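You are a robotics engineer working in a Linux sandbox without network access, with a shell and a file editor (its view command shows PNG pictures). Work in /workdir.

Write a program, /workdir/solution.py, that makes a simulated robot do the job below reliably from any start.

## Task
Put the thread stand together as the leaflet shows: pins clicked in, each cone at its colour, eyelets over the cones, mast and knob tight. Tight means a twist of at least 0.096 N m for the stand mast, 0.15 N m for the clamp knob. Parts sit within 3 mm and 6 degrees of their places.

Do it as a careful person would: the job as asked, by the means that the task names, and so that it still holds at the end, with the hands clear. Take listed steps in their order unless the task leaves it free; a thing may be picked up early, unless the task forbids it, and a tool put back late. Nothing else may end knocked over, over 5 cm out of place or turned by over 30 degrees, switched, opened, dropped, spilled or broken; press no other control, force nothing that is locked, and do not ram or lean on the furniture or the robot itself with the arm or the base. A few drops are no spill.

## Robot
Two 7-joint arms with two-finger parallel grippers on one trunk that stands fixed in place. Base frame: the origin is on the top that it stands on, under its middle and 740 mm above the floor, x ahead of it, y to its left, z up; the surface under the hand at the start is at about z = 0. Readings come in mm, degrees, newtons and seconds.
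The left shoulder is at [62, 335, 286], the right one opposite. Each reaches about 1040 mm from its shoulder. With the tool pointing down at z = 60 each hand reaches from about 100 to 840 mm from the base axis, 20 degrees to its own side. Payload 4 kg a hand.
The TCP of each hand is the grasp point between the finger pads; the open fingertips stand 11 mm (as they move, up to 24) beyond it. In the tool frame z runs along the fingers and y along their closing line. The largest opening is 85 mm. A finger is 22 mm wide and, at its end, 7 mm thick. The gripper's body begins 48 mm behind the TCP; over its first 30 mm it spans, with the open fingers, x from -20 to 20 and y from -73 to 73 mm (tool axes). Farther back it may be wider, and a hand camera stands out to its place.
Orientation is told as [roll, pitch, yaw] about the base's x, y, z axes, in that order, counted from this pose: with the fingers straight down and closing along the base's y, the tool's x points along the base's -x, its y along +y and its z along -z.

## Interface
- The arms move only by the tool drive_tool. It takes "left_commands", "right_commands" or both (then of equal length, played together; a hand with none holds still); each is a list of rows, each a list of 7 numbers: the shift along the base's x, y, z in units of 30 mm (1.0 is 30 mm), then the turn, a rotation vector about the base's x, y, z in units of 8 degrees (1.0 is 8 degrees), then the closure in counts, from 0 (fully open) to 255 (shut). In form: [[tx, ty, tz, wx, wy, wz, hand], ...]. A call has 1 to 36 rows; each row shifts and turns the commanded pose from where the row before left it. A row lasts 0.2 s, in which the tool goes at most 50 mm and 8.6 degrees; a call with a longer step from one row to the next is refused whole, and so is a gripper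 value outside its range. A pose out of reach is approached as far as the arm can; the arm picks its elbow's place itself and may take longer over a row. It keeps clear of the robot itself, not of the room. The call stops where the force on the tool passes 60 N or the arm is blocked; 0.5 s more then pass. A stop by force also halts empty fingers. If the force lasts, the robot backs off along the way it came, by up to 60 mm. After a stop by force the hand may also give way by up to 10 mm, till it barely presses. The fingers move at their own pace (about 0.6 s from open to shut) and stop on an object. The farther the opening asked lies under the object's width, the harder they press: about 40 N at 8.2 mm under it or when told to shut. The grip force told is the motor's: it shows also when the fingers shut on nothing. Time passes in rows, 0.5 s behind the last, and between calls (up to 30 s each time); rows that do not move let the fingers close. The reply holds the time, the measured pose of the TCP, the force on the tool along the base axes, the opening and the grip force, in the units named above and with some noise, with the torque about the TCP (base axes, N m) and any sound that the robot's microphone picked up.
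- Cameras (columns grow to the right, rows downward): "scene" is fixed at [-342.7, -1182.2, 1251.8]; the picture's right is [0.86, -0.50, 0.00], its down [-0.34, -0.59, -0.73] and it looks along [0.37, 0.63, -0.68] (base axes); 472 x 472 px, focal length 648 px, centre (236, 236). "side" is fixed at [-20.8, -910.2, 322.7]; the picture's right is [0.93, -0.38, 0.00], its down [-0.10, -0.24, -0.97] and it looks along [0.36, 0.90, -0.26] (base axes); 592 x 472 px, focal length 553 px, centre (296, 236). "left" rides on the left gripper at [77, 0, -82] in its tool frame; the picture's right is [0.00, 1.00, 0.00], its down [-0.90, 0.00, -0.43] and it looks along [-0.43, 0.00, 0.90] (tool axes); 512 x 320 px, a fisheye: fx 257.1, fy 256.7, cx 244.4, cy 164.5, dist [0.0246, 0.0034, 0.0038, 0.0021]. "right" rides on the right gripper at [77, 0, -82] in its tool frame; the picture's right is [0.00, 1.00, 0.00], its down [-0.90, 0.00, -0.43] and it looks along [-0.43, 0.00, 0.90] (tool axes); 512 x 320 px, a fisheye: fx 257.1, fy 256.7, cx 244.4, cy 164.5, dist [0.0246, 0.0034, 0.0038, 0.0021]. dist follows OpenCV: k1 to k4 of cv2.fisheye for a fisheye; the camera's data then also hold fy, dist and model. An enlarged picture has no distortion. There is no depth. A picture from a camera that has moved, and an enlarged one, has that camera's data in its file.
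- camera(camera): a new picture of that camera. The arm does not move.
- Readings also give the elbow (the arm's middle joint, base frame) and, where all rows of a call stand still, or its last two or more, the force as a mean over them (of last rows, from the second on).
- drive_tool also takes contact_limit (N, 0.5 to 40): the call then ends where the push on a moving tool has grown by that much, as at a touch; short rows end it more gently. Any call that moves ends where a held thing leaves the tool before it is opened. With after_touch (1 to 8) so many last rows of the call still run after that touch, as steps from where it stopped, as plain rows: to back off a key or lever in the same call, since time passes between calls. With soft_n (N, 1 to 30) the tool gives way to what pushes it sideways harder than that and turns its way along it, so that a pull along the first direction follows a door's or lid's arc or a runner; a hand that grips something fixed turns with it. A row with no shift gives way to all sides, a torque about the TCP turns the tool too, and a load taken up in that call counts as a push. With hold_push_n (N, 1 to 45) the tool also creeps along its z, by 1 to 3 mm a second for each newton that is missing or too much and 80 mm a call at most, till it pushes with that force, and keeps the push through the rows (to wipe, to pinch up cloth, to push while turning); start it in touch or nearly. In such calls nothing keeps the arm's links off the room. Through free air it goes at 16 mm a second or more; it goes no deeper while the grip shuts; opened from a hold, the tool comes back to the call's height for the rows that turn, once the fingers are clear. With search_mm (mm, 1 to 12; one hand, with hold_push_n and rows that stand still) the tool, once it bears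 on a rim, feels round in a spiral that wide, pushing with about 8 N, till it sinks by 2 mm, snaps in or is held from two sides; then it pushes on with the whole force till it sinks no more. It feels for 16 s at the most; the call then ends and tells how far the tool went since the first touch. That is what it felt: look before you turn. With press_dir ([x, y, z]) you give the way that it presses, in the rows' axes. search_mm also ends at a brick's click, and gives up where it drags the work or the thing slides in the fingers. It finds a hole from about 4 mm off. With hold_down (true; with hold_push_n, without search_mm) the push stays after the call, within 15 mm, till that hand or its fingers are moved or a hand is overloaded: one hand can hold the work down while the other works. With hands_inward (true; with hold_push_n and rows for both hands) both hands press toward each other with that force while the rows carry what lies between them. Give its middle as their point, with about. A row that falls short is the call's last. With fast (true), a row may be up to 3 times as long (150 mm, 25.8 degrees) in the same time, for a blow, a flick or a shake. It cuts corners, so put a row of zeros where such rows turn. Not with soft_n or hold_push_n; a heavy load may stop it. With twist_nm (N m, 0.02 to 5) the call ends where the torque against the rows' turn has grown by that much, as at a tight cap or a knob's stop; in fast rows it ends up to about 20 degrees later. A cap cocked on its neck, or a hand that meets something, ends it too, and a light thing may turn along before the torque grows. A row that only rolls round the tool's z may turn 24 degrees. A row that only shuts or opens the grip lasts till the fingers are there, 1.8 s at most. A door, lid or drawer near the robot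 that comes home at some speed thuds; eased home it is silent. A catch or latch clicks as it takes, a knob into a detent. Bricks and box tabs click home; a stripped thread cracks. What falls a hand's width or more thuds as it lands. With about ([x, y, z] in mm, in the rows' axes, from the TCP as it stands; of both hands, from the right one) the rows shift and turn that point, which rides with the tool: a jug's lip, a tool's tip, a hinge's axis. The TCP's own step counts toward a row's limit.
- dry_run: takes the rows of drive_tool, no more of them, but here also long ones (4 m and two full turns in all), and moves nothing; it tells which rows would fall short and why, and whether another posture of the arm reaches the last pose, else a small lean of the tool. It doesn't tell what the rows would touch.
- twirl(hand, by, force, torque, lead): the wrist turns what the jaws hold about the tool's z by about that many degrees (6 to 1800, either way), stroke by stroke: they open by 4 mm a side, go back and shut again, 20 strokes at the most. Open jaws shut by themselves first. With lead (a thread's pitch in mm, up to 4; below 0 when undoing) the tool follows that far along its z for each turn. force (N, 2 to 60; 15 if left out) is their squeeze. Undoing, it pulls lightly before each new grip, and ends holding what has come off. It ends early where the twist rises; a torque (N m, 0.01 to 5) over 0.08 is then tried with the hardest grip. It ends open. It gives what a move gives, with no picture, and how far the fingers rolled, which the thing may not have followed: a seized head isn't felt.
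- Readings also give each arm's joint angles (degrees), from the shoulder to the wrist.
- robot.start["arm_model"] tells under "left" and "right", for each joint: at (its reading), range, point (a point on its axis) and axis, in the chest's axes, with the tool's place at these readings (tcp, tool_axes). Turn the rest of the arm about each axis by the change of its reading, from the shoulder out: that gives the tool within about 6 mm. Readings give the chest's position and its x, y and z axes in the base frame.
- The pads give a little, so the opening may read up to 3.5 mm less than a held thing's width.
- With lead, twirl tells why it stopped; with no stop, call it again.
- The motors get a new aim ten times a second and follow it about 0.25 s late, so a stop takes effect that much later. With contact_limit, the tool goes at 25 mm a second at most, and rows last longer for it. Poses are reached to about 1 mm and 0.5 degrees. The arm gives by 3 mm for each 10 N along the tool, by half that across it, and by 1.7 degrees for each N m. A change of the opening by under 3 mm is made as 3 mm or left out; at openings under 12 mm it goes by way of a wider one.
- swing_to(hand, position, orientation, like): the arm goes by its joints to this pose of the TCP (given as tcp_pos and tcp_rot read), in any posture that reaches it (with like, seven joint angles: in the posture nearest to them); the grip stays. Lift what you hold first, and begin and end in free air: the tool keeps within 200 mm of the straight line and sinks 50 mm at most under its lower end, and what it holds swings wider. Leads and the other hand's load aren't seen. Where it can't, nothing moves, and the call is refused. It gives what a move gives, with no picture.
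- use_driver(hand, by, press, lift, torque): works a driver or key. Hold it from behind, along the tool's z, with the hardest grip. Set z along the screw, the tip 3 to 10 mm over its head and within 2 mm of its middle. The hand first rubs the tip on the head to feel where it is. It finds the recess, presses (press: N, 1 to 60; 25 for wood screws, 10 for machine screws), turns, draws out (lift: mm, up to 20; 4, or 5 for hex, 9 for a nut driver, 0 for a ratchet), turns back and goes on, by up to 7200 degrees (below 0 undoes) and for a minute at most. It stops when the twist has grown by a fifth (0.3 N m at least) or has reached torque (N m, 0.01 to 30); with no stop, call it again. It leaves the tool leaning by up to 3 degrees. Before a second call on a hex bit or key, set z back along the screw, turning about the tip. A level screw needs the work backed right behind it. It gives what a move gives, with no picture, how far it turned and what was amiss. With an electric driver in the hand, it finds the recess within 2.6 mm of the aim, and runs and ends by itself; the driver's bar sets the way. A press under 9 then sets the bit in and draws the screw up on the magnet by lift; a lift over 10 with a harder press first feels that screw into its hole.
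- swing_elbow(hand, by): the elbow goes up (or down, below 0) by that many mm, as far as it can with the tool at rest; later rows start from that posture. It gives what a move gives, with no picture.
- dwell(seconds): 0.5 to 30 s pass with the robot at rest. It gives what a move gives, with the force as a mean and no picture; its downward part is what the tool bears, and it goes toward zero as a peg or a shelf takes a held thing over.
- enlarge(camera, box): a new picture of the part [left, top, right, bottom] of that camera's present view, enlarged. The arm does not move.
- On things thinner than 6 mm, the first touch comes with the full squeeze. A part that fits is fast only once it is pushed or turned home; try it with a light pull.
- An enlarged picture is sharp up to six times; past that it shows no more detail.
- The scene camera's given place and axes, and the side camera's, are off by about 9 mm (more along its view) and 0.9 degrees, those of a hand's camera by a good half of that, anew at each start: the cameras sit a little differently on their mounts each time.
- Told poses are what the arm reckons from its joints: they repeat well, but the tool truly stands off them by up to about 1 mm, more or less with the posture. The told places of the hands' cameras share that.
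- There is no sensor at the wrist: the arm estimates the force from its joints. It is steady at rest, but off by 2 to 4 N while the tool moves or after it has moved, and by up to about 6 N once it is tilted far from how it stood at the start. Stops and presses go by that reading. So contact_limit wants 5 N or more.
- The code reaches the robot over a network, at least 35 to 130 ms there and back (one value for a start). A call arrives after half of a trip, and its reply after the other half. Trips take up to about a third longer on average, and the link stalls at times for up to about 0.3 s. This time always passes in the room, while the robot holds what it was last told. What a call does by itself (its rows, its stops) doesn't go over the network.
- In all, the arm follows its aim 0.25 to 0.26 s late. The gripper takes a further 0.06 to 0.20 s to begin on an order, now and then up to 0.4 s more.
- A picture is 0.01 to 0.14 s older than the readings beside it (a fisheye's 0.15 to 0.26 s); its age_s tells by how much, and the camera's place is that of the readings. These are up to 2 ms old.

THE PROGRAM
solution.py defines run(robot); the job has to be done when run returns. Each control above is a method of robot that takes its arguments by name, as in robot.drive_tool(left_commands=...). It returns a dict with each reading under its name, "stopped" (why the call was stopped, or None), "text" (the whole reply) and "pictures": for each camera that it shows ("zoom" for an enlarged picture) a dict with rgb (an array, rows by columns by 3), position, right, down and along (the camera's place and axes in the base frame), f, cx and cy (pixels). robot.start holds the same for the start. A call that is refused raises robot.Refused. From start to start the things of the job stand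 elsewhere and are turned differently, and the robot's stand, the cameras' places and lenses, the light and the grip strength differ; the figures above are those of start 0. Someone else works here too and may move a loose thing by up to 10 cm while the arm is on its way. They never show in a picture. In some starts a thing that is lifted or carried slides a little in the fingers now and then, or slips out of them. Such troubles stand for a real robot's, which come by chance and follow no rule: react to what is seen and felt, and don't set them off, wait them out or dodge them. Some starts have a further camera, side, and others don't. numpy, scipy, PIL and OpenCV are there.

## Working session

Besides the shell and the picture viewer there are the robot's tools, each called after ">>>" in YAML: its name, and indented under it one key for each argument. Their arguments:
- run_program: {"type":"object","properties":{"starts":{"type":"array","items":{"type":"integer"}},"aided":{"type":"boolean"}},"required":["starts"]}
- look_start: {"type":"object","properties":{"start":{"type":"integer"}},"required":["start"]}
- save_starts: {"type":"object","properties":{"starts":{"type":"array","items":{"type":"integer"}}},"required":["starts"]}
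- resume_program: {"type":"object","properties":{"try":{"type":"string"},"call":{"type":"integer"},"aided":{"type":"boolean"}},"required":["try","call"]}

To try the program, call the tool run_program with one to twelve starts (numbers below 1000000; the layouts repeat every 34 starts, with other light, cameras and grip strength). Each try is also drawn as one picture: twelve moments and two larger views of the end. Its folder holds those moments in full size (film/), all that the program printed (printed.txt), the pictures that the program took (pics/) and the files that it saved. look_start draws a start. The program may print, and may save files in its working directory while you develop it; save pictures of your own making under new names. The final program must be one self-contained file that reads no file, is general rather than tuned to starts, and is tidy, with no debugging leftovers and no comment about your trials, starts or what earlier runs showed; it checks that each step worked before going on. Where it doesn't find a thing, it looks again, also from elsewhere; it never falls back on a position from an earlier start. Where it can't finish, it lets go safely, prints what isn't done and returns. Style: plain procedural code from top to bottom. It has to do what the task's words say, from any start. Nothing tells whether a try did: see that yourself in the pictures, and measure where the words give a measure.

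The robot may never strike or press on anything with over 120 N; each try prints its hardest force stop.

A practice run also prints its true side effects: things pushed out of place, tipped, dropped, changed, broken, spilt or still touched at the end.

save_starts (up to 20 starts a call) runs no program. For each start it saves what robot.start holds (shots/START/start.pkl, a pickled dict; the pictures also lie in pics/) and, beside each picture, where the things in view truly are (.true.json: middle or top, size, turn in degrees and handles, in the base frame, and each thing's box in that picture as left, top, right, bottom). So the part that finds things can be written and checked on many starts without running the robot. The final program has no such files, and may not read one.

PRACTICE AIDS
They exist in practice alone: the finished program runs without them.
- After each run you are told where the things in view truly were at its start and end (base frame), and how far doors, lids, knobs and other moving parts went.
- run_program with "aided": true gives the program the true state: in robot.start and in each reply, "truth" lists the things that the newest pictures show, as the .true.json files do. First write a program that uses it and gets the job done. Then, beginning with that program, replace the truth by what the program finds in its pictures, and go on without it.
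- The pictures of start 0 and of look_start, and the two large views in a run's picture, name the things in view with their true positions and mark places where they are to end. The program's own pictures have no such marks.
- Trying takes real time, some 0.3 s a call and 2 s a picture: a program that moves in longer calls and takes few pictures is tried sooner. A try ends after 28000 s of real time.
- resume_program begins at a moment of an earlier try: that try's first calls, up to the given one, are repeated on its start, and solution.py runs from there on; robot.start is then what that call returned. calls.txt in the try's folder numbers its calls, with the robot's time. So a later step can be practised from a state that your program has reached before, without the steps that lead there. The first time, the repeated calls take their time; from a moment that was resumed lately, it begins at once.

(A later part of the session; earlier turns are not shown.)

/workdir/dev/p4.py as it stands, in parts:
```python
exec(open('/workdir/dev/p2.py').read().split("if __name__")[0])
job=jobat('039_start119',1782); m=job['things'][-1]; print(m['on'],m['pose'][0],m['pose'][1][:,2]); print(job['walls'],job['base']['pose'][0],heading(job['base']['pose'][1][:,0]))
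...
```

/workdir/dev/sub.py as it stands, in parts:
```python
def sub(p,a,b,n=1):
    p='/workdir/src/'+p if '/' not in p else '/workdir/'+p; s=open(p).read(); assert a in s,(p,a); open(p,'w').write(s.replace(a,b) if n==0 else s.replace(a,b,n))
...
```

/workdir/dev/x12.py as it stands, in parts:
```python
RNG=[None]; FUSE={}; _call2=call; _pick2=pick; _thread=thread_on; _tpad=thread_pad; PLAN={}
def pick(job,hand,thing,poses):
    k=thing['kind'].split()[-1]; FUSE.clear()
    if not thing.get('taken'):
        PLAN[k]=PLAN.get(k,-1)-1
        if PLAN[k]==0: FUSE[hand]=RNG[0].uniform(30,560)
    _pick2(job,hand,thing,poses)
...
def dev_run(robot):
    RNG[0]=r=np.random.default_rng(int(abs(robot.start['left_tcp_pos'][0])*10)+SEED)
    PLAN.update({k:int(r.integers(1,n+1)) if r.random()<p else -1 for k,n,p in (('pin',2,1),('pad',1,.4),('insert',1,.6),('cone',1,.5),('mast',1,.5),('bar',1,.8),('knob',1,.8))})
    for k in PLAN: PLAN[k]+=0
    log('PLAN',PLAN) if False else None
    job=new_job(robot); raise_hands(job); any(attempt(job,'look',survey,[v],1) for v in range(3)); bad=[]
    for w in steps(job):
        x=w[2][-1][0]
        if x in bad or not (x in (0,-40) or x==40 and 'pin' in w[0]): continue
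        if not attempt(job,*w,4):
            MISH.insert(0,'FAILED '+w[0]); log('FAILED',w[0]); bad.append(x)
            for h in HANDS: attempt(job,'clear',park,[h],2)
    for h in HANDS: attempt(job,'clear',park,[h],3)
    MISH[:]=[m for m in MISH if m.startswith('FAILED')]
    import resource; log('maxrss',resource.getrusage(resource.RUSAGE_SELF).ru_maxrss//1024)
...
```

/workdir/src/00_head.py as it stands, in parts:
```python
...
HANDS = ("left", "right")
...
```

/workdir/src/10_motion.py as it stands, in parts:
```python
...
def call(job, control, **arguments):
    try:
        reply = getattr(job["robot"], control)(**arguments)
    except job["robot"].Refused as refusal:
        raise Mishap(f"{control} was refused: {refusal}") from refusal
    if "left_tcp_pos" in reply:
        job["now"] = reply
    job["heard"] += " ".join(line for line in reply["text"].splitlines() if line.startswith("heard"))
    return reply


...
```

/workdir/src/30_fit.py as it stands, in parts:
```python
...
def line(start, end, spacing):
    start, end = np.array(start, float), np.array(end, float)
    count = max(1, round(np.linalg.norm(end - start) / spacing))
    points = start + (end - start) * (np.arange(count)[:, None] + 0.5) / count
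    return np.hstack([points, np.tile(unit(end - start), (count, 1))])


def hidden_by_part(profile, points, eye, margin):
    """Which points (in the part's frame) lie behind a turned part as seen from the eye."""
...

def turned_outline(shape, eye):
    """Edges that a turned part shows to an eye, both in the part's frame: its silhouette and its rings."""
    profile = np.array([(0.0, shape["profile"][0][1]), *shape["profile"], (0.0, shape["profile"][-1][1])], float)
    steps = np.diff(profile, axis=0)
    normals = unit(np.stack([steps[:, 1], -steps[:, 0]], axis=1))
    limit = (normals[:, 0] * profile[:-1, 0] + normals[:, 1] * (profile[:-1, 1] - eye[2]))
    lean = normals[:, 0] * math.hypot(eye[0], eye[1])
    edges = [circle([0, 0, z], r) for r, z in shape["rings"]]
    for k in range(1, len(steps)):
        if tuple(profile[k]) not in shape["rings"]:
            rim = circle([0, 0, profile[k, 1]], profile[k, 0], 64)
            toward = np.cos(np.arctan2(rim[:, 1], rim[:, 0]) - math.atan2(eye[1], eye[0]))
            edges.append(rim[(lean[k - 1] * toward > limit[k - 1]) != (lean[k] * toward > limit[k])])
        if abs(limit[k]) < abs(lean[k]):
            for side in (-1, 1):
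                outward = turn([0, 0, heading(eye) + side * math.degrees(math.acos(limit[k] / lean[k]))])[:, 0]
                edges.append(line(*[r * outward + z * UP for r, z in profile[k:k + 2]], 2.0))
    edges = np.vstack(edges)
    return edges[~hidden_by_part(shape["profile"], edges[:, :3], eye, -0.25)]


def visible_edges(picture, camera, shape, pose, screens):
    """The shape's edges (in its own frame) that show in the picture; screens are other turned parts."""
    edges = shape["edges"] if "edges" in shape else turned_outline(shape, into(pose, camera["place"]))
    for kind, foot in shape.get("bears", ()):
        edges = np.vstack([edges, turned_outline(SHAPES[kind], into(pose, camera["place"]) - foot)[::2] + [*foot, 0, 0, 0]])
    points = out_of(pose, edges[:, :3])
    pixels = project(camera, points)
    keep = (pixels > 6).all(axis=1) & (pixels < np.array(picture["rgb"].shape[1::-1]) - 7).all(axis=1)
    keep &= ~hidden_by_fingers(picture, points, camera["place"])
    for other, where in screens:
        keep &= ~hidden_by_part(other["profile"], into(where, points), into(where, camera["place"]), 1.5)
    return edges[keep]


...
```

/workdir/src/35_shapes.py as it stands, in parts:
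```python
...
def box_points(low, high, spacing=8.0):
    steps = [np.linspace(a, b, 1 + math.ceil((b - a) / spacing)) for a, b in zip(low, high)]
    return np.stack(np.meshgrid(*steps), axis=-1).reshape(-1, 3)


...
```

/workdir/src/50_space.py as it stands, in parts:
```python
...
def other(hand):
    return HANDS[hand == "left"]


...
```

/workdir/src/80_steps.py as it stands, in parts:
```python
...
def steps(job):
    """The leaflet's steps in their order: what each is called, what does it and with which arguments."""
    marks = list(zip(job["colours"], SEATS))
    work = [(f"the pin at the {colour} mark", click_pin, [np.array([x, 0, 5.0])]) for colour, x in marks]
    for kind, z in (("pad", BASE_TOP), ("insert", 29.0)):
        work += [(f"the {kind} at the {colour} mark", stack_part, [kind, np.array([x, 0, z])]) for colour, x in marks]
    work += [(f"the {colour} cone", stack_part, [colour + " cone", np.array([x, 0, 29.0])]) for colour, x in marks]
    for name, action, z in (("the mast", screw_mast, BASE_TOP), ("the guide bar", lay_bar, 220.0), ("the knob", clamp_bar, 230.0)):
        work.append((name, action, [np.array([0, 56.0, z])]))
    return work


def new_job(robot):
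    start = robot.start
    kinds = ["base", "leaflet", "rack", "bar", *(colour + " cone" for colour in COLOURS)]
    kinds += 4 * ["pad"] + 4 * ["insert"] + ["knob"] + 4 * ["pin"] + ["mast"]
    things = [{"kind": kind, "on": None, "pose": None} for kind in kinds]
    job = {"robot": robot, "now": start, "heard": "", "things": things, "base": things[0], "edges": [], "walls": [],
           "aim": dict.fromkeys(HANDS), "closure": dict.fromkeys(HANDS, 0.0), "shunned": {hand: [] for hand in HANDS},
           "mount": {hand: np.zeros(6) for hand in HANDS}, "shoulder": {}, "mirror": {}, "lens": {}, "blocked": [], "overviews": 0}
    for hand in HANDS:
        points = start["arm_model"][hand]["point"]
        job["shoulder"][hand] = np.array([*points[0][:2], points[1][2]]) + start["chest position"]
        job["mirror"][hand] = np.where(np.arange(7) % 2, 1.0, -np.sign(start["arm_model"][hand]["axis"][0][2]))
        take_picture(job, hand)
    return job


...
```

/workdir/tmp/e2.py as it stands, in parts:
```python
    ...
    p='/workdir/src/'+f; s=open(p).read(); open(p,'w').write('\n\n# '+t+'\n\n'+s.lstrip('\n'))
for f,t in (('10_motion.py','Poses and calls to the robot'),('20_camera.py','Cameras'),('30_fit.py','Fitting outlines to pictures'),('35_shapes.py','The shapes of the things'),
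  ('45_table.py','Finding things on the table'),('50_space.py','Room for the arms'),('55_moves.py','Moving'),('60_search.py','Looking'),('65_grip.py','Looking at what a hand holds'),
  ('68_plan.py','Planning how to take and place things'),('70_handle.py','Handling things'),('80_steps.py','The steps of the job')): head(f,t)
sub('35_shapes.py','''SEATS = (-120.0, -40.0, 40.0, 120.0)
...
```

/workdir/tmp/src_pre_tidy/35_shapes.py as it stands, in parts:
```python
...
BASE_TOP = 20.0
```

```bash
cd /workdir; python3 - <<'EOF'
import sys; sys.path.insert(0,'/workdir/dev')
from sub import *
sub('10_motion.py','line for line in reply["text"].splitlines() if line.startswith("heard")','text for text in reply["text"].splitlines() if text.startswith("heard")')
p='/workdir/src/30_fit.py'; s=open(p).read(); i=s.index('def turned_outline'); j=s.index('def visible_edges'); s=s[:i]+s[i:j].replace('steps','pieces')+s[j:]; open(p,'w').write(s)
sub('30_fit.py','''    for other, where in screens:
        keep &= ~hidden_by_part(other["profile"]''','''    for screen, where in screens:
        keep &= ~hidden_by_part(screen["profile"]''')
sub('35_shapes.py','    steps = [np.linspace','    levels = [np.linspace'); sub('35_shapes.py','np.meshgrid(*steps)','np.meshgrid(*levels)')
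sub('80_steps.py','(("the mast", screw_mast, BASE_TOP), ("the guide bar", lay_bar, 220.0), ("the knob", clamp_bar, 230.0)):\n        work.append((name,','(("mast", screw_mast, BASE_TOP), ("guide bar", lay_bar, 220.0), ("knob", clamp_bar, 230.0)):\n        work.append(("the " + name,')
sub('80_steps.py','''"shunned": {hand: [] for hand in HANDS},
           "mount": {hand: np.zeros(6) for hand in HANDS}, "shoulder": {}, "mirror": {}, "lens": {}, "blocked": [], "overviews": 0}''','''"shunned": {hand: [] for hand in HANDS},
           "blocked": [], "overviews": 0, "shoulder": {}, "mirror": {}, "lens": {},
           "mount": {hand: np.zeros(6) for hand in HANDS}}''')
s=open('/workdir/dev/x12.py').read()
s=s.replace('''        PLAN[k]=PLAN.get(k,-1)-1
        if PLAN[k]==0: FUSE[hand]=RNG[0].uniform(30,560)''','''        if RNG[0].random()<PLAN.get(k,0): FUSE[hand]=RNG[0].uniform(60,520)''')
i=s.index('    PLAN.update'); j=s.index('    job=new_job')
s=s[:i]+"    PLAN.update(pin=1,pad=.4,insert=1,cone=.6)\n"+s[j:]
s=s.replace("if x in bad or not (x in (0,-40) or x==40 and 'pin' in w[0]): continue","if x in bad or not (x==-40 or x==40 and 'cone' not in w[0]): continue")
open('/workdir/dev/x13.py','w').write(s)
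EOF
./build.sh; python3 dev/lint.py | grep -v "'x'\|colour"; ./build.sh dev/harness4.py dev/x13.py; python3 dev/p4.py | head -3
```

```text
2055 solution.py
unused top {'run'}
2201 solution.py
None [288.01 545.44  16.33] [ 0.86  0.5  -0.06]
[(array([0., 1., 0.]), np.float64(726.0)), (array([-0., -1.,  0.]), np.float64(577.9999999999999)), (array([ 1., -0.,  0.]), np.float64(805.9999999999999))] [304.61  59.06   0.16] -91.89756082032257
-40.0 54 [('left', 30), ('right', -442)] [-17, -17, -17, -28, -40] [-17, -17, -17, -28, -40] [356. 585.  26.]
```

>>> run_program:
  starts: [122,123,124,125,126,127,128,129,130]
  aided: true

```text
start 122: the program ran to its end; ended at 697 s after 432 calls; force stops 0; side effects: none; picture: runs/040_start122/film.png
truly, at the start (base frame, mm): stand base middle [285.0, 30.0, 17.0], turned -90.0 degrees; felt pad middle [526.0, -304.0, 5.0], turned 41.0 degrees; cone insert middle [513.0, 443.0, 22.0], turned -11.0 degrees; thread cone middle [368.0, 459.0, 54.0], turned 88.0 degrees; felt pad middle [376.0, -262.0, 5.0], turned 81.0 degrees; cone insert middle [166.0, 345.0, 22.0], turned 66.0 degrees; thread cone middle [413.0, 249.0, 54.0], turned 170.0 degrees; felt pad middle [282.0, -318.0, 5.0], turned -153.0 degrees; cone insert middle [86.0, 47.0, 22.0], turned 21.0 degrees; thread cone middle [289.0, 378.0, 54.0], turned -5.0 degrees; felt pad middle [170.0, -178.0, 5.0], turned 133.0 degrees; cone insert middle [146.0, -47.0, 22.0], turned -28.0 degrees; thread cone middle [486.0, 337.0, 54.0], turned 108.0 degrees; guide bar middle [401.0, 38.0, 5.0], turned -89.0 degrees; spool pin middle [445.0, -160.0, 56.0], turned 0.0 degrees; spool pin middle [445.0, -205.0, 56.0], turned 0.0 degrees
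truly, at the end (base frame, mm): stand base middle [285.0, 30.0, 17.0], turned -90.0 degrees; felt pad middle [271.0, -10.0, 25.0], turned 100.0 degrees; cone insert middle [271.0, 70.0, 51.0], turned -15.0 degrees; thread cone middle [368.0, 459.0, 54.0], turned 88.0 degrees; felt pad middle [376.0, -262.0, 5.0], turned 81.0 degrees; cone insert middle [166.0, 345.0, 22.0], turned 66.0 degrees; thread cone middle [272.0, 69.0, 83.0], turned 140.0 degrees; felt pad middle [282.0, -318.0, 5.0], turned -153.0 degrees; cone insert middle [86.0, 47.0, 22.0], turned 21.0 degrees; thread cone middle [289.0, 378.0, 54.0], turned -5.0 degrees; felt pad middle [271.0, 70.0, 25.0], turned 178.0 degrees; cone insert middle [271.0, -9.0, 51.0], turned -27.0 degrees; thread cone middle [486.0, 337.0, 54.0], turned 108.0 degrees; guide bar middle [401.0, 38.0, 5.0], turned -89.0 degrees; spool pin middle [271.0, 71.0, 55.0], turned 18.0 degrees; spool pin middle [270.0, -9.0, 55.0], turned -73.0 degrees
 real 742

start 123: the program ran to its end; ended at 1802 s after 965 calls; force stops 0; side effects: none; picture: runs/040_start123/film.png
truly, at the start (base frame, mm): stand base middle [334.0, -60.0, 17.0], turned -89.0 degrees; felt pad middle [314.0, -390.0, 5.0], turned -82.0 degrees; cone insert middle [118.0, -16.0, 22.0], turned 35.0 degrees; thread cone middle [598.0, 334.0, 54.0], turned -131.0 degrees; felt pad middle [98.0, -217.0, 5.0], turned 16.0 degrees; cone insert middle [620.0, 250.0, 22.0], turned -102.0 degrees; thread cone middle [459.0, 144.0, 54.0], turned 21.0 degrees; felt pad middle [220.0, -247.0, 5.0], turned 16.0 degrees; cone insert middle [488.0, 214.0, 22.0], turned 90.0 degrees; thread cone middle [308.0, 249.0, 54.0], turned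 38.0 degrees; felt pad middle [203.0, -469.0, 5.0], turned 93.0 degrees; cone insert middle [171.0, -93.0, 22.0], turned -31.0 degrees; thread cone middle [323.0, 154.0, 54.0], turned 9.0 degrees; guide bar middle [469.0, -83.0, 5.0], turned -86.0 degrees; spool pin middle [495.0, -260.0, 56.0], turned 0.0 degrees; spool pin middle [495.0, -305.0, 56.0], turned 0.0 degrees
truly, at the end (base frame, mm): stand base middle [334.0, -60.0, 17.0], turned -89.0 degrees; felt pad middle [321.0, -100.0, 25.0], turned -47.0 degrees; cone insert middle [118.0, -16.0, 22.0], turned 35.0 degrees; thread cone middle [598.0, 334.0, 54.0], turned -131.0 degrees; felt pad middle [98.0, -217.0, 5.0], turned 16.0 degrees; cone insert middle [320.0, -20.0, 51.0], turned -93.0 degrees; thread cone middle [321.0, -20.0, 83.0], turned -5.0 degrees; felt pad middle [320.0, -20.0, 25.0], turned 65.0 degrees; cone insert middle [408.0, 27.0, 15.0], turned -177.0 degrees; thread cone middle [308.0, 249.0, 54.0], turned 38.0 degrees; felt pad middle [203.0, -469.0, 5.0], turned 93.0 degrees; cone insert middle [322.0, -100.0, 51.0], turned -17.0 degrees; thread cone middle [323.0, 154.0, 54.0], turned 9.0 degrees; guide bar middle [470.0, -83.0, 5.0], turned -86.0 degrees; spool pin middle [320.0, -20.0, 55.0], turned -100.0 degrees; spool pin middle [428.0, -105.0, 4.0], turned 5.0 degrees
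 real 1882

start 124: the program ran to its end; ended at 1485 s after 801 calls; force stops 0; side effects: none; picture: runs/040_start124/film.png
truly, at the start (base frame, mm): stand base middle [289.0, -37.0, 17.0], turned -92.0 degrees; felt pad middle [561.0, -452.0, 5.0], turned 43.0 degrees; cone insert middle [503.0, 460.0, 22.0], turned 71.0 degrees; thread cone middle [598.0, 453.0, 54.0], turned -28.0 degrees; felt pad middle [197.0, -301.0, 5.0], turned 57.0 degrees; cone insert middle [241.0, 216.0, 22.0], turned -64.0 degrees; thread cone middle [361.0, 258.0, 54.0], turned -67.0 degrees; felt pad middle [413.0, -258.0, 5.0], turned -19.0 degrees; cone insert middle [554.0, 246.0, 22.0], turned 166.0 degrees; thread cone middle [209.0, 317.0, 54.0], turned 85.0 degrees; felt pad middle [310.0, -459.0, 5.0], turned 128.0 degrees; cone insert middle [473.0, 393.0, 22.0], turned 130.0 degrees; thread cone middle [443.0, 269.0, 54.0], turned -1.0 degrees; guide bar middle [472.0, 41.0, 5.0], turned -75.0 degrees; spool pin middle [495.0, -210.0, 56.0], turned 0.0 degrees; spool pin middle [495.0, -255.0, 56.0], turned 0.0 degrees
truly, at the end (base frame, mm): stand base middle [289.0, -37.0, 17.0], turned -92.0 degrees; felt pad middle [277.0, 3.0, 25.0], turned 86.0 degrees; cone insert middle [276.0, 3.0, 51.0], turned -73.0 degrees; thread cone middle [598.0, 453.0, 54.0], turned -28.0 degrees; felt pad middle [197.0, -301.0, 5.0], turned 57.0 degrees; cone insert middle [241.0, 216.0, 22.0], turned -64.0 degrees; thread cone middle [277.0, 3.0, 83.0], turned 175.0 degrees; felt pad middle [273.0, -76.0, 25.0], turned 69.0 degrees; cone insert middle [355.0, -214.0, 15.0], turned -1.0 degrees; thread cone middle [209.0, 317.0, 54.0], turned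 85.0 degrees; felt pad middle [310.0, -459.0, 5.0], turned 128.0 degrees; cone insert middle [273.0, -77.0, 51.0], turned 10.0 degrees; thread cone middle [443.0, 272.0, 54.0], turned 0.0 degrees; guide bar middle [475.0, 39.0, 5.0], turned -76.0 degrees; spool pin middle [276.0, 4.0, 55.0], turned -104.0 degrees; spool pin middle [273.0, -77.0, 55.0], turned 33.0 degrees
 real 1470

start 125: the program ran to its end; ended at 2567 s after 1265 calls; force stops 0; side effects: none; picture: runs/040_start125/film.png
truly, at the start (base frame, mm): stand base middle [345.0, -7.0, 17.0], turned -91.0 degrees; felt pad middle [188.0, 5.0, 5.0], turned -91.0 degrees; cone insert middle [283.0, 214.0, 22.0], turned -142.0 degrees; thread cone middle [407.0, 536.0, 54.0], turned -4.0 degrees; felt pad middle [411.0, -449.0, 5.0], turned -81.0 degrees; cone insert middle [528.0, 337.0, 22.0], turned 51.0 degrees; thread cone middle [430.0, 256.0, 54.0], turned -50.0 degrees; felt pad middle [267.0, -431.0, 5.0], turned 111.0 degrees; cone insert middle [228.0, 368.0, 22.0], turned 89.0 degrees; thread cone middle [260.0, 293.0, 54.0], turned -19.0 degrees; felt pad middle [568.0, -351.0, 5.0], turned 58.0 degrees; cone insert middle [189.0, 131.0, 22.0], turned 150.0 degrees; thread cone middle [336.0, 392.0, 54.0], turned -7.0 degrees; guide bar middle [474.0, 66.0, 5.0], turned -91.0 degrees; spool pin middle [495.0, -160.0, 56.0], turned 0.0 degrees; spool pin middle [495.0, -205.0, 56.0], turned 0.0 degrees
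truly, at the end (base frame, mm): stand base middle [345.0, -7.0, 17.0], turned -91.0 degrees; felt pad middle [188.0, 5.0, 5.0], turned -91.0 degrees; cone insert middle [283.0, 214.0, 22.0], turned -142.0 degrees; thread cone middle [407.0, 536.0, 54.0], turned -4.0 degrees; felt pad middle [331.0, 33.0, 25.0], turned -7.0 degrees; cone insert middle [331.0, 34.0, 51.0], turned -26.0 degrees; thread cone middle [331.0, 34.0, 83.0], turned -96.0 degrees; felt pad middle [267.0, -431.0, 5.0], turned 111.0 degrees; cone insert middle [228.0, 368.0, 22.0], turned 89.0 degrees; thread cone middle [260.0, 293.0, 54.0], turned -19.0 degrees; felt pad middle [331.0, -46.0, 25.0], turned 131.0 degrees; cone insert middle [316.0, -71.0, 44.0], turned 148.0 degrees; thread cone middle [336.0, 392.0, 54.0], turned -7.0 degrees; guide bar middle [474.0, 66.0, 5.0], turned -91.0 degrees; spool pin middle [331.0, 33.0, 55.0], turned -162.0 degrees; spool pin middle [330.0, -46.0, 55.0], turned -46.0 degrees
FAILED the insert at the yellow mark real 2519

start 126: the program ran to its end; ended at 1594 s after 829 calls; force stops 0; side effects: none; picture: runs/040_start126/film.png
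truly, at the start (base frame, mm): stand base middle [252.0, 47.0, 17.0], turned -88.0 degrees; felt pad middle [296.0, -196.0, 5.0], turned -159.0 degrees; cone insert middle [194.0, 287.0, 22.0], turned 114.0 degrees; thread cone middle [521.0, 569.0, 54.0], turned 133.0 degrees; felt pad middle [384.0, -52.0, 5.0], turned -100.0 degrees; cone insert middle [272.0, 268.0, 22.0], turned 116.0 degrees; thread cone middle [438.0, 339.0, 54.0], turned -11.0 degrees; felt pad middle [423.0, -268.0, 5.0], turned 129.0 degrees; cone insert middle [269.0, 348.0, 22.0], turned 103.0 degrees; thread cone middle [271.0, 474.0, 54.0], turned 103.0 degrees; felt pad middle [598.0, -238.0, 5.0], turned 122.0 degrees; cone insert middle [353.0, 613.0, 22.0], turned 177.0 degrees; thread cone middle [351.0, 333.0, 54.0], turned 33.0 degrees; guide bar middle [464.0, 150.0, 5.0], turned -90.0 degrees; spool pin middle [495.0, -60.0, 56.0], turned 0.0 degrees; spool pin middle [495.0, -105.0, 56.0], turned 0.0 degrees
truly, at the end (base frame, mm): stand base middle [252.0, 47.0, 17.0], turned -88.0 degrees; felt pad middle [296.0, -196.0, 5.0], turned -159.0 degrees; cone insert middle [137.0, 348.0, 15.0], turned 23.0 degrees; thread cone middle [521.0, 569.0, 54.0], turned 133.0 degrees; felt pad middle [238.0, 86.0, 25.0], turned -96.0 degrees; cone insert middle [240.0, 6.0, 51.0], turned 78.0 degrees; thread cone middle [237.0, 86.0, 83.0], turned -168.0 degrees; felt pad middle [423.0, -268.0, 5.0], turned 129.0 degrees; cone insert middle [269.0, 348.0, 22.0], turned 103.0 degrees; thread cone middle [271.0, 474.0, 54.0], turned 103.0 degrees; felt pad middle [240.0, 7.0, 25.0], turned 163.0 degrees; cone insert middle [237.0, 87.0, 51.0], turned 67.0 degrees; thread cone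 middle [351.0, 334.0, 54.0], turned 34.0 degrees; guide bar middle [464.0, 150.0, 5.0], turned -90.0 degrees; spool pin middle [237.0, 86.0, 55.0], turned 32.0 degrees; spool pin middle [240.0, 7.0, 55.0], turned 17.0 degrees
 real 1545

start 127: the program ran to its end; ended at 2564 s after 1095 calls; force stops 0; side effects: none; picture: runs/040_start127/film.png
truly, at the start (base frame, mm): stand base middle [343.0, 65.0, 17.0], turned -90.0 degrees; felt pad middle [219.0, -232.0, 5.0], turned -167.0 degrees; cone insert middle [340.0, 320.0, 22.0], turned 175.0 degrees; thread cone middle [594.0, 435.0, 54.0], turned -49.0 degrees; felt pad middle [231.0, 125.0, 5.0], turned 84.0 degrees; cone insert middle [418.0, 536.0, 22.0], turned -4.0 degrees; thread cone middle [419.0, 298.0, 54.0], turned -156.0 degrees; felt pad middle [659.0, -190.0, 5.0], turned -114.0 degrees; cone insert middle [224.0, 469.0, 22.0], turned -80.0 degrees; thread cone middle [322.0, 481.0, 54.0], turned -91.0 degrees; felt pad middle [336.0, -228.0, 5.0], turned 96.0 degrees; cone insert middle [229.0, 205.0, 22.0], turned -160.0 degrees; thread cone middle [371.0, 392.0, 54.0], turned -19.0 degrees; guide bar middle [492.0, 99.0, 5.0], turned -85.0 degrees; spool pin middle [495.0, -110.0, 56.0], turned 0.0 degrees; spool pin middle [495.0, -155.0, 56.0], turned 0.0 degrees
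truly, at the end (base frame, mm): stand base middle [343.0, 65.0, 17.0], turned -90.0 degrees; felt pad middle [219.0, -232.0, 5.0], turned -167.0 degrees; cone insert middle [340.0, 320.0, 22.0], turned 175.0 degrees; thread cone middle [594.0, 435.0, 54.0], turned -49.0 degrees; felt pad middle [231.0, 125.0, 5.0], turned 84.0 degrees; cone insert middle [418.0, 536.0, 22.0], turned -4.0 degrees; thread cone middle [419.0, 298.0, 54.0], turned -156.0 degrees; felt pad middle [659.0, -190.0, 5.0], turned -114.0 degrees; cone insert middle [224.0, 469.0, 22.0], turned -80.0 degrees; thread cone middle [322.0, 481.0, 54.0], turned -91.0 degrees; felt pad middle [336.0, -228.0, 5.0], turned 96.0 degrees; cone insert middle [229.0, 205.0, 22.0], turned -160.0 degrees; thread cone middle [371.0, 392.0, 54.0], turned -19.0 degrees; guide bar middle [493.0, 99.0, 5.0], turned -85.0 degrees; spool pin middle [445.0, 10.0, 4.0], turned 19.0 degrees; spool pin middle [406.0, -37.0, 4.0], turned -1.0 degrees
FAILED the pin at the yellow mark; FAILED the pin at the green mark real 2775

start 128: the program ran to its end; ended at 3457 s after 1722 calls; force stops 0; side effects: none; picture: runs/040_start128/film.png
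truly, at the start (base frame, mm): stand base middle [293.0, 127.0, 17.0], turned -93.0 degrees; felt pad middle [236.0, -273.0, 5.0], turned -106.0 degrees; cone insert middle [155.0, 117.0, 22.0], turned 138.0 degrees; thread cone middle [447.0, 601.0, 54.0], turned 19.0 degrees; felt pad middle [373.0, -399.0, 5.0], turned 16.0 degrees; cone insert middle [355.0, 585.0, 22.0], turned 110.0 degrees; thread cone middle [377.0, 357.0, 54.0], turned -6.0 degrees; felt pad middle [319.0, -129.0, 5.0], turned -11.0 degrees; cone insert middle [481.0, 439.0, 22.0], turned 23.0 degrees; thread cone middle [161.0, 406.0, 54.0], turned 47.0 degrees; felt pad middle [117.0, 20.0, 5.0], turned 81.0 degrees; cone insert middle [228.0, 596.0, 22.0], turned 21.0 degrees; thread cone middle [330.0, 455.0, 54.0], turned 5.0 degrees; guide bar middle [414.0, 150.0, 5.0], turned -90.0 degrees; spool pin middle [445.0, -60.0, 56.0], turned 0.0 degrees; spool pin middle [445.0, -105.0, 56.0], turned 0.0 degrees
truly, at the end (base frame, mm): stand base middle [293.0, 127.0, 17.0], turned -93.0 degrees; felt pad middle [236.0, -273.0, 5.0], turned -106.0 degrees; cone insert middle [155.0, 117.0, 22.0], turned 138.0 degrees; thread cone middle [448.0, 602.0, 54.0], turned 19.0 degrees; felt pad middle [277.0, 88.0, 25.0], turned 90.0 degrees; cone insert middle [144.0, 465.0, 15.0], turned -131.0 degrees; thread cone middle [377.0, 357.0, 54.0], turned -6.0 degrees; felt pad middle [280.0, 167.0, 25.0], turned 2.0 degrees; cone insert middle [515.0, 391.0, 15.0], turned -99.0 degrees; thread cone middle [161.0, 406.0, 54.0], turned 47.0 degrees; felt pad middle [117.0, 20.0, 5.0], turned 81.0 degrees; cone insert middle [526.0, 681.0, 15.0], turned -87.0 degrees; thread cone middle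 [329.0, 455.0, 54.0], turned 6.0 degrees; guide bar middle [414.0, 150.0, 5.0], turned -90.0 degrees; spool pin middle [280.0, 167.0, 55.0], turned -136.0 degrees; spool pin middle [276.0, 88.0, 55.0], turned 170.0 degrees
FAILED the insert at the yellow mark; FAILED the insert at the green mark real 3263

start 129: the program ran to its end; ended at 1455 s after 781 calls; force stops 0; side effects: none; picture: runs/040_start129/film.png
truly, at the start (base frame, mm): stand base middle [339.0, 83.0, 17.0], turned 91.0 degrees; felt pad middle [679.0, -306.0, 5.0], turned -31.0 degrees; cone insert middle [478.0, 382.0, 22.0], turned 120.0 degrees; thread cone middle [417.0, 587.0, 54.0], turned -43.0 degrees; felt pad middle [135.0, -206.0, 5.0], turned 113.0 degrees; cone insert middle [199.0, 199.0, 22.0], turned -22.0 degrees; thread cone middle [336.0, 309.0, 54.0], turned 180.0 degrees; felt pad middle [323.0, -374.0, 5.0], turned 11.0 degrees; cone insert middle [516.0, 309.0, 22.0], turned 158.0 degrees; thread cone middle [194.0, 450.0, 54.0], turned -178.0 degrees; felt pad middle [264.0, -140.0, 5.0], turned 106.0 degrees; cone insert middle [250.0, 303.0, 22.0], turned -105.0 degrees; thread cone middle [361.0, 431.0, 54.0], turned -17.0 degrees; guide bar middle [477.0, 117.0, 5.0], turned -79.0 degrees; spool pin middle [495.0, -110.0, 56.0], turned 0.0 degrees; spool pin middle [495.0, -155.0, 56.0], turned 0.0 degrees
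truly, at the end (base frame, mm): stand base middle [339.0, 83.0, 17.0], turned 91.0 degrees; felt pad middle [354.0, 43.0, 25.0], turned 115.0 degrees; cone insert middle [354.0, 43.0, 51.0], turned 64.0 degrees; thread cone middle [417.0, 587.0, 54.0], turned -43.0 degrees; felt pad middle [135.0, -206.0, 5.0], turned 113.0 degrees; cone insert middle [199.0, 199.0, 22.0], turned -22.0 degrees; thread cone middle [354.0, 43.0, 83.0], turned 135.0 degrees; felt pad middle [323.0, -374.0, 5.0], turned 11.0 degrees; cone insert middle [353.0, 123.0, 51.0], turned 61.0 degrees; thread cone middle [194.0, 450.0, 54.0], turned -178.0 degrees; felt pad middle [352.0, 123.0, 25.0], turned 161.0 degrees; cone insert middle [250.0, 303.0, 22.0], turned -105.0 degrees; thread cone middle [361.0, 431.0, 54.0], turned -17.0 degrees; guide bar middle [480.0, 118.0, 5.0], turned -78.0 degrees; spool pin middle [408.0, -40.0, 4.0], turned -177.0 degrees; spool pin middle [354.0, 43.0, 55.0], turned -44.0 degrees
 real 1414

start 130: the program ran to its end; ended at 1860 s after 999 calls; force stops 0; side effects: none; picture: runs/040_start130/film.png
truly, at the start (base frame, mm): stand base middle [338.0, 22.0, 17.0], turned -89.0 degrees; felt pad middle [187.0, -97.0, 5.0], turned -31.0 degrees; cone insert middle [156.0, 409.0, 22.0], turned 121.0 degrees; thread cone middle [452.0, 505.0, 54.0], turned -24.0 degrees; felt pad middle [409.0, -479.0, 5.0], turned 16.0 degrees; cone insert middle [571.0, 344.0, 22.0], turned -19.0 degrees; thread cone middle [348.0, 289.0, 54.0], turned -23.0 degrees; felt pad middle [90.0, -176.0, 5.0], turned -54.0 degrees; cone insert middle [209.0, 203.0, 22.0], turned 120.0 degrees; thread cone middle [258.0, 305.0, 54.0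], turned 167.0 degrees; felt pad middle [333.0, -253.0, 5.0], turned -172.0 degrees; cone insert middle [442.0, 398.0, 22.0], turned -172.0 degrees; thread cone middle [469.0, 286.0, 54.0], turned -10.0 degrees; guide bar middle [463.0, 44.0, 5.0], turned -93.0 degrees; spool pin middle [495.0, -160.0, 56.0], turned 0.0 degrees; spool pin middle [495.0, -205.0, 56.0], turned 0.0 degrees
truly, at the end (base frame, mm): stand base middle [338.0, 22.0, 17.0], turned -89.0 degrees; felt pad middle [187.0, -97.0, 5.0], turned -31.0 degrees; cone insert middle [324.0, -19.0, 51.0], turned 140.0 degrees; thread cone middle [452.0, 505.0, 54.0], turned -24.0 degrees; felt pad middle [323.0, 61.0, 25.0], turned 106.0 degrees; cone insert middle [432.0, 263.0, 15.0], turned -166.0 degrees; thread cone middle [323.0, 60.0, 83.0], turned -149.0 degrees; felt pad middle [90.0, -176.0, 5.0], turned -54.0 degrees; cone insert middle [323.0, 61.0, 51.0], turned 25.0 degrees; thread cone middle [258.0, 305.0, 54.0], turned 167.0 degrees; felt pad middle [324.0, -19.0, 25.0], turned -171.0 degrees; cone insert middle [281.0, 472.0, 15.0], turned -101.0 degrees; thread cone middle [469.0, 286.0, 54.0], turned -10.0 degrees; guide bar middle [463.0, 44.0, 5.0], turned -93.0 degrees; spool pin middle [323.0, 61.0, 55.0], turned 121.0 degrees; spool pin middle [324.0, -19.0, 55.0], turned 95.0 degrees
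 real 1921
```

```bash
cd /workdir; for s in 122 123 124 125 126; do echo "== $s"; W=110 dev/E 040_start$s; done
```

```text
== 122
[107 165] DROP pin [264.5 58.3 30.3]
[112 170] pin at green mark: right hand did not get there: it fell short
   +1
[154 230] DROP pin [271.8 -8.8 140.8]
[156 233] pin at yellow mark: pin slipped out of right hand
[201 323] found pin table [344.7 -52.7 23.5] 90
[240 387] pad at green mark: right hand has no clear way
[328 531] DROP insert [390.8 145.7 165.7]
[330 534] insert at green mark: insert slipped out of left hand
[339 547] found insert table [427.3 179.5 0. ] 0
== 123
[112 174] DROP pin [309.3 -30.4 29.6]
[114 178] pin at green mark: pin slipped out of right hand
[162 272] found pin table [194.3 -99.8 3.5] 90
[180 308] PUT DOWN left
[230 414] found pin table [421.2 418. 3.5] 90
   +1
[301 555] found pin table [603.6 408.9 3.5] 90
   +1
[367 692] found pin table [453.9 287.4 3.5] 90
[380 715] pin at green mark: right hand has no clear way
[414 775] DROP pin [ 363.9 -127.5 131.5]
[416 778] pin at yellow mark: pin slipped out of right hand
[544 1070] found pin table [ 433.7 -153.5 3.5] 90
[566 1114] DROP pin [ 310.4 -110. 29.9]
[571 1119] pin at yellow mark: right hand did not get there: it fell short
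   +1
[658 1254] pad at yellow mark: pad slipped out of right hand
[667 1268] found pad table [ 314.9 -393.9 0. ] 0
   +1
[698 1328] found pad table [ 315.4 -394.4 0. ] 0
[705 1348] pad at yellow mark: pad is not where it was
[714 1361] found pad table [ 397.4 -358.6 0. ] 0
[767 1447] DROP insert [620.5 249.2 94.6]
[769 1450] insert at green mark: insert slipped out of left hand
[778 1464] found insert table [617.6 247. 0. ] 0
[822 1539] DROP insert [382.7 -38. 164.9]
[824 1542] insert at yellow mark: insert slipped out of left hand
[872 1634] found insert table [408.1 48.5 18.8] 99
[889 1669] DROP insert [169.8 -92.4 94.9]
[891 1672] insert at yellow mark: insert slipped out of left hand
[905 1699] found insert table [ 180.5 -105.6 0. ] 0
== 124
[106 164] DROP pin [ 431.9 -110.8 89.3]
[108 167] pin at green mark: pin slipped out of right hand
[151 252] found pin table [440.8 -71.8 3.5] 90
[164 274] pin at green mark: right hand has no clear way
[196 330] DROP pin [ 405.7 -146.9 119.3]
[198 333] pin at yellow mark: pin slipped out of right hand
[240 424] found pin table [ 452.1 -192. 3.5] 90
[292 525] pad at green mark: pad slipped out of right hand
[304 546] found pad table [ 561.9 -445.9 0. ] 0
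[342 607] pad at yellow mark: pad is not where it was
[351 621] found pad table [ 383. -328. 0.] 0
[399 702] DROP insert [300.1 10.7 137. ]
[401 705] insert at green mark: insert slipped out of left hand
[497 884] found insert table [ 355.5 -235.4 19.4] 100
[516 942] DROP insert [467. 196.7 164.8]
[518 945] insert at green mark: insert slipped out of left hand
[527 958] found insert table [521.7 265.5 0. ] 0
[577 1039] DROP insert [482.2 256.2 164.4]
[579 1042] insert at yellow mark: insert slipped out of left hand
[588 1056] found insert table [454.3 361.7 0. ] 0
[627 1122] DROP green cone [311.8 52.5 131.4]
[629 1125] green cone: green cone slipped out of left hand
[668 1205] found green cone table [393.5 220.3 28. ] 95
[668 1205] SHOVE green cone [393.5 220.3 28. ]
[679 1230] SHOVED [513.6 224.7 28. ]
[729 1333] found green cone table [498.1 224.3 27.6] 94
[740 1355] PUT DOWN left
[775 1436] found green cone table [559.8 316.2 0. ] 0
== 125
[107 172] DROP pin [331.6 33.1 68.8]
[109 175] pin at green mark: pin slipped out of right hand
[140 237] found pin table [327.3 35.8 23.5] 90
[149 265] pin at green mark: fingers did not get round pin
[201 373] found pin table [388.9 -42.7 23.5] 90
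[257 475] DROP pin [ 495.9 -205.9 101.1]
[259 479] pin at yellow mark: pin slipped out of right hand
[304 579] found pin rack [ 495.4 -204.3 6. ] 0
[408 747] DROP insert [331.8 33.6 140.4]
[410 750] insert at green mark: insert slipped out of left hand
[507 941] found insert table [402.7 17.1 39. ] 99
[518 990] PUT DOWN left
[540 1042] found insert table [676.8 537.7 0. ] 0
[602 1147] DROP insert [330.7 -46. 114.8]
[604 1150] insert at yellow mark: insert slipped out of right hand
[794 1559] found insert table [359.6 5.1 24.8] 92
[797 1570] insert at yellow mark: insert is not where it was
[1005 2018] found insert table [361.5 60.9 34.9] 94
   +1
[1200 2439] found insert table [358.5 -18.6 28. ] 90
   +1
[1205 2456] FAILED insert at yellow mark
[1214 2470] green cone: green cone is not where it was
[1235 2512] found green cone table [505.1 240.8 0. ] 0
== 126
[140 226] DROP pin [233. -7.3 48.8]
[142 229] pin at yellow mark: right hand did not get there: it fell short
   +1
[183 303] pad at green mark: pad slipped out of left hand
[194 322] found pad table [397.2 -43.2 0. ] 0
[255 431] DROP pad [ 582.7 -213.6 165.4]
[258 435] pad at yellow mark: pad slipped out of right hand
[269 459] found pad table [ 596.3 -238.5 0. ] 0
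   +1
[304 534] found pad table [ 597.7 -238.8 0. ] 0
   +1
[336 596] found pad table [ 599.9 -238.1 0. ] 0
[394 696] DROP insert [406.1 506.6 165.6]
[396 700] insert at green mark: insert slipped out of left hand
[405 714] found insert table [364. 587.5 0. ] 0
[449 796] DROP insert [232.1 160.6 164.9]
[451 800] insert at yellow mark: insert slipped out of right hand
[547 998] found insert table [151.4 331.2 18.9] 99
[569 1056] DROP insert [226.7 -19.1 115.3]
[571 1059] insert at yellow mark: insert slipped out of right hand
[615 1152] found insert table [ 218. -101. 41.6] 102
[630 1180] PUT DOWN right
[661 1247] found insert table [ 638.7 -261.3 18.3] 98
   +1
[696 1320] found insert table [ 639.1 -363.3 0. ] 0
[739 1397] DROP green cone [372.5 189.8 116. ]
[741 1400] green cone: green cone slipped out of left hand
[759 1439] found green cone table [383.2 290.9 28. ] 95
[777 1480] PUT DOWN right
[777 1480] green cone: right hand has no clear way
   +1
[799 1533] found green cone table [ 634.1 -250. 0. ] 0
```

```bash
cd /workdir; for s in 127 128 129 130; do echo "== $s"; W=110 dev/E 040_start$s; done; cat dev/E
```

```text
== 127
[104 164] DROP pin [453.8 -29.7 89.7]
[106 167] pin at green mark: pin slipped out of right hand
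[150 268] found pin table [430.6 44.4 3.5] 90
[169 300] DROP pin [467.6 -75.7 92.2]
[171 303] pin at green mark: pin slipped out of right hand
[214 397] found pin table [403.6 -86.8 3.5] 90
[214 397] SHOVE pin [403.6 -86.8 3.5]
[214 397] pin at green mark: no hand can take pin
[407 862] found pin table [404.6 12.9 3.5] 90
[407 862] SHOVE pin [404.6 12.9 3.5]
[407 862] pin at green mark: no hand can take pin
[407 862] FAILED pin at green mark
[574 1272] found pin table [404.7 12.9 3.5] 90
[574 1272] SHOVE pin [404.7 12.9 3.5]
[574 1272] pin at yellow mark: no hand can take pin
[752 1711] found pin table [404.5 13.1 3.5] 90
[752 1711] SHOVE pin [404.5 13.1 3.5]
[752 1711] pin at yellow mark: no hand can take pin
[929 2152] pin at yellow mark: pin is not to be found
[1087 2534] found pin table [405.2 13. 3.5] 90
[1087 2534] SHOVE pin [405.2 13. 3.5]
[1087 2534] pin at yellow mark: no hand can take pin
[1087 2534] FAILED pin at yellow mark
== 128
[103 164] DROP pin [390.9 31.9 88.6]
[105 167] pin at green mark: pin slipped out of left hand
[146 253] found pin table [359.4 48.8 3.5] 90
[164 288] pin at green mark: right hand did not get there: stopped in row 8 (right hand): arm was blocked (for
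[213 367] DROP pin [373.4 -21.6 116.9]
[215 370] pin at yellow mark: pin slipped out of left hand
[260 469] found pin table [404.7 -40.3 3.5] 90
[401 704] DROP insert [422.5 283.2 115. ]
[403 707] insert at green mark: insert slipped out of left hand
[424 746] found insert table [495.9 380.2 18.3] 99
[439 774] DROP insert [398.8 421.7 165.1]
[441 777] insert at green mark: insert slipped out of left hand
[642 1203] found insert table [195.5 6.9 20.3] 100
[647 1225] insert at green mark: insert is not where it was
[856 1651] found insert table [329.1 4. 28.5] 112
   +1
[860 1670] FAILED insert at green mark
[1071 2107] found insert table [195.1 4. 17.9] 97
[1076 2128] insert at yellow mark: insert is not where it was
[1277 2546] found insert table [258.6 6.8 27.7] 111
   +1
[1485 2989] found insert table [304.9 114. 31.9] 85
   +1
[1696 3410] found insert table [163.1 488.1 18.3] 99
[1712 3445] DROP insert [380.3 313.7 165. ]
[1714 3448] insert at yellow mark: insert slipped out of left hand
[1714 3448] FAILED insert at yellow mark
== 129
[104 165] DROP pin [441.9 -37.1 87. ]
[106 168] pin at green mark: pin slipped out of right hand
[150 269] found pin table [410.3 -89.6 3.5] 90
[195 344] DROP pin [353.4 121.8 139.5]
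[197 347] pin at yellow mark: pin slipped out of right hand
[220 399] found pin table [361.5 206.8 23.5] 90
[236 443] PUT DOWN right
[294 562] found pin table [ 609.3 -367. 3.5] 90
[345 655] DROP pad [471.6 -17.3 200.1]
[348 659] pad at green mark: pad slipped out of right hand
[368 704] found pad table [537.1 -65.3 0. ] 0
[423 795] DROP pad [335. -9.3 165.7]
[426 799] pad at yellow mark: pad slipped out of left hand
[469 887] found pad table [300.5 -99. 12.4] 26
[489 925] PUT DOWN left
[508 965] found pad table [662.6 598.2 0. ] 0
[561 1052] DROP insert [467. 238.9 111.9]
[563 1055] insert at green mark: insert slipped out of left hand
[581 1089] found insert table [380.4 280. 0. ] 0
[634 1175] DROP insert [338. 146.6 129.6]
[636 1178] insert at yellow mark: insert slipped out of left hand
[675 1258] found insert table [288.2 211.7 42.8] 104
[689 1284] PUT DOWN right
[721 1348] found insert table [ 490.1 -435. 0. ] 0
== 130
[111 174] DROP pin [316.6 49.6 28.7]
[113 177] pin at green mark: pin slipped out of right hand
[139 232] found pin table [317.8 56. 23.5] 90
[212 361] DROP pin [324.9 -18.2 141.2]
[214 364] pin at yellow mark: pin slipped out of right hand
[258 455] found pin table [347.7 -43. 23.5] 90
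[310 549] pad at green mark: pad slipped out of right hand
[322 568] found pad table [ 410.5 -482.9 0. ] 0
[410 709] DROP insert [444.2 371.7 165.3]
[412 712] insert at green mark: insert slipped out of left hand
[430 744] found insert table [313.2 330. 18.3] 99
[447 773] DROP insert [456. 149.1 130.1]
[449 776] insert at green mark: insert slipped out of left hand
[645 1195] found insert table [385.3 242.4 18.3] 99
[667 1239] DROP insert [323.5 62.9 139.6]
[669 1242] insert at green mark: insert slipped out of right hand
[686 1272] found insert table [291.7 114.4 20. ] 0
[741 1370] DROP insert [371.6 204.7 165.3]
[743 1373] insert at yellow mark: insert slipped out of left hand
[761 1409] found insert table [372.4 221.1 44. ] 180
[775 1440] PUT DOWN left
[828 1536] found insert table [ 355.8 -242.4 19.3] 100
[841 1562] PUT DOWN right
[862 1604] found insert table [ 698.2 -489.3 0. ] 0
[912 1687] DROP green cone [358.6 193.6 115.1]
[914 1690] green cone: green cone slipped out of left hand
[935 1731] found green cone table [373.1 311. 28. ] 95
[947 1755] PUT DOWN left
[968 1799] found green cone table [ 363.8 -246.1 0. ] 0
#!/bin/bash
# compact event log
grep -E "DROP|SHOVE|PRINT|FAILED|found|PUT DOWN|Trace|Error" runs/$1/log.txt | sed -E 's/ +/ /g; s/PRINT //; s/the //g' | cut -c1-${W:-110} | awk '{k=$0; sub(/^\[[0-9 ]*\] */,"",k); if(k==p||k==q){n++}else{if(n)print "   +"n; n=0; print $0}; q=p; p=k} END{if(n)print "   +"n}'
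```

```bash
cd /workdir; cat dev/G; dev/G 040_start130 430 436 "plan|PICK|found"; dev/G 040_start130 645 650 "plan|PICK|found"; dev/G 040_start128 424 428 "plan|PICK|found"; dev/G 040_start126 547 552 "plan|PICK|found"; echo; for a in "123 640 660" "124 278 294" "126 168 185" "130 296 312"; do set -- $a; dev/G 040_start$1 $2 $3 "PICK|ease|held|picked|PRINT|left the" | cut -c1-170; done
```

```text
#!/bin/bash
# G run from to [pattern]: compact log lines between two call numbers
awk -F'[][ ]' -v a=$2 -v b=$3 '$2>=a && $2<=b' runs/$1/log.txt | grep -E "${4:-.}" | grep -vE "${X:-dry_r}" | sed -E 's/ +/ /g; s/array//g; s/\[ /[/g; s/ \]/]/g; s/ q\[[^]]*\]//; s/stopped: //; s/the //g' | cut -c1-${W:-140}
[430 744] found insert table [313.2 330. 18.3] 99
[430 744] plan insert seat inf None cpu 0
[430 744] plan insert table inf None cpu 0
[430 744] plan insert seat 15.6 right cpu 0
[430 744] plan insert seat 5.4 left cpu 0
[430 744] plan insert seat 5.4 None cpu 0
[430 744] PICK insert left [571.4 343.7 0.] yaw,pitch [-105. -0.]
[645 1195] found insert table [385.3 242.4 18.3] 99
[645 1195] plan insert seat inf None cpu 0
[645 1195] plan insert seat inf None cpu 0
[645 1195] plan insert table inf None cpu 0
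[645 1195] plan insert table inf None cpu 0
[645 1195] plan insert seat 15.6 right cpu 0
[645 1195] plan insert seat 15.6 None cpu 0
[648 1208] PICK insert right [209.3 202.8 0.] yaw,pitch [-75. -0.]
[424 746] found insert table [495.9 380.2 18.3] 99
[424 746] plan insert seat inf None cpu 0
[424 746] plan insert table 211.4 left cpu 1
[424 746] plan insert seat 26.3 right cpu 0
[424 746] plan insert seat 15.6 left cpu 0
[424 746] plan insert seat 8.6 left cpu 0
[424 746] PICK insert left [355.9 585.5 0.] yaw,pitch [-135. -0.]
[547 998] found insert table [151.4 331.2 18.9] 99
[547 998] plan insert seat inf None cpu 0
[547 998] plan insert table inf None cpu 0
[547 998] plan insert seat 15.0 right cpu 0
[547 998] plan insert seat 15.0 None cpu 0
[549 1021] PICK insert right [271.9 268.2 0.] yaw,pitch [-105. -0.]

[655 1250] ease 10 52.8 0.1
[657 1252] held pad [5.9 0.6 25.7] d [5. 0.6 0.9] tilt 47.1 share 0.31 op 52.8 true off [0.4 4.1 28.4] tilt 0
[658 1254] PRINT pad at yellow mark: pad slipped out of right hand
[289 520] ease 10 53.2 0.0
[291 522] held pad [11.8 -2.3 14.2] d [11.6 -2.3 -9.5] tilt 49.3 share 0.28 op 53.2 true off [-7.6 -4.1 39.1] tilt 0
[292 525] PRINT pad at green mark: pad slipped out of right hand
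[180 298] ease 10 52.9 0.1
[182 300] held pad [5.4 -3. 25.5] d [5.5 -3. 1.6] tilt 47.9 share 0.32 op 52.9 true off [-0.2 -12.8 28.6] tilt 0
[183 303] PRINT pad at green mark: pad slipped out of left hand
[307 545] ease 10 52.9 0.2
[309 547] held pad [13. 1.1 13.4] d [13.2 1.1 -10.7] tilt 50.4 share 0.37 op 52.9 true off [-10.2 2.1 40.2] tilt 0
[310 549] PRINT pad at green mark: pad slipped out of right hand
```

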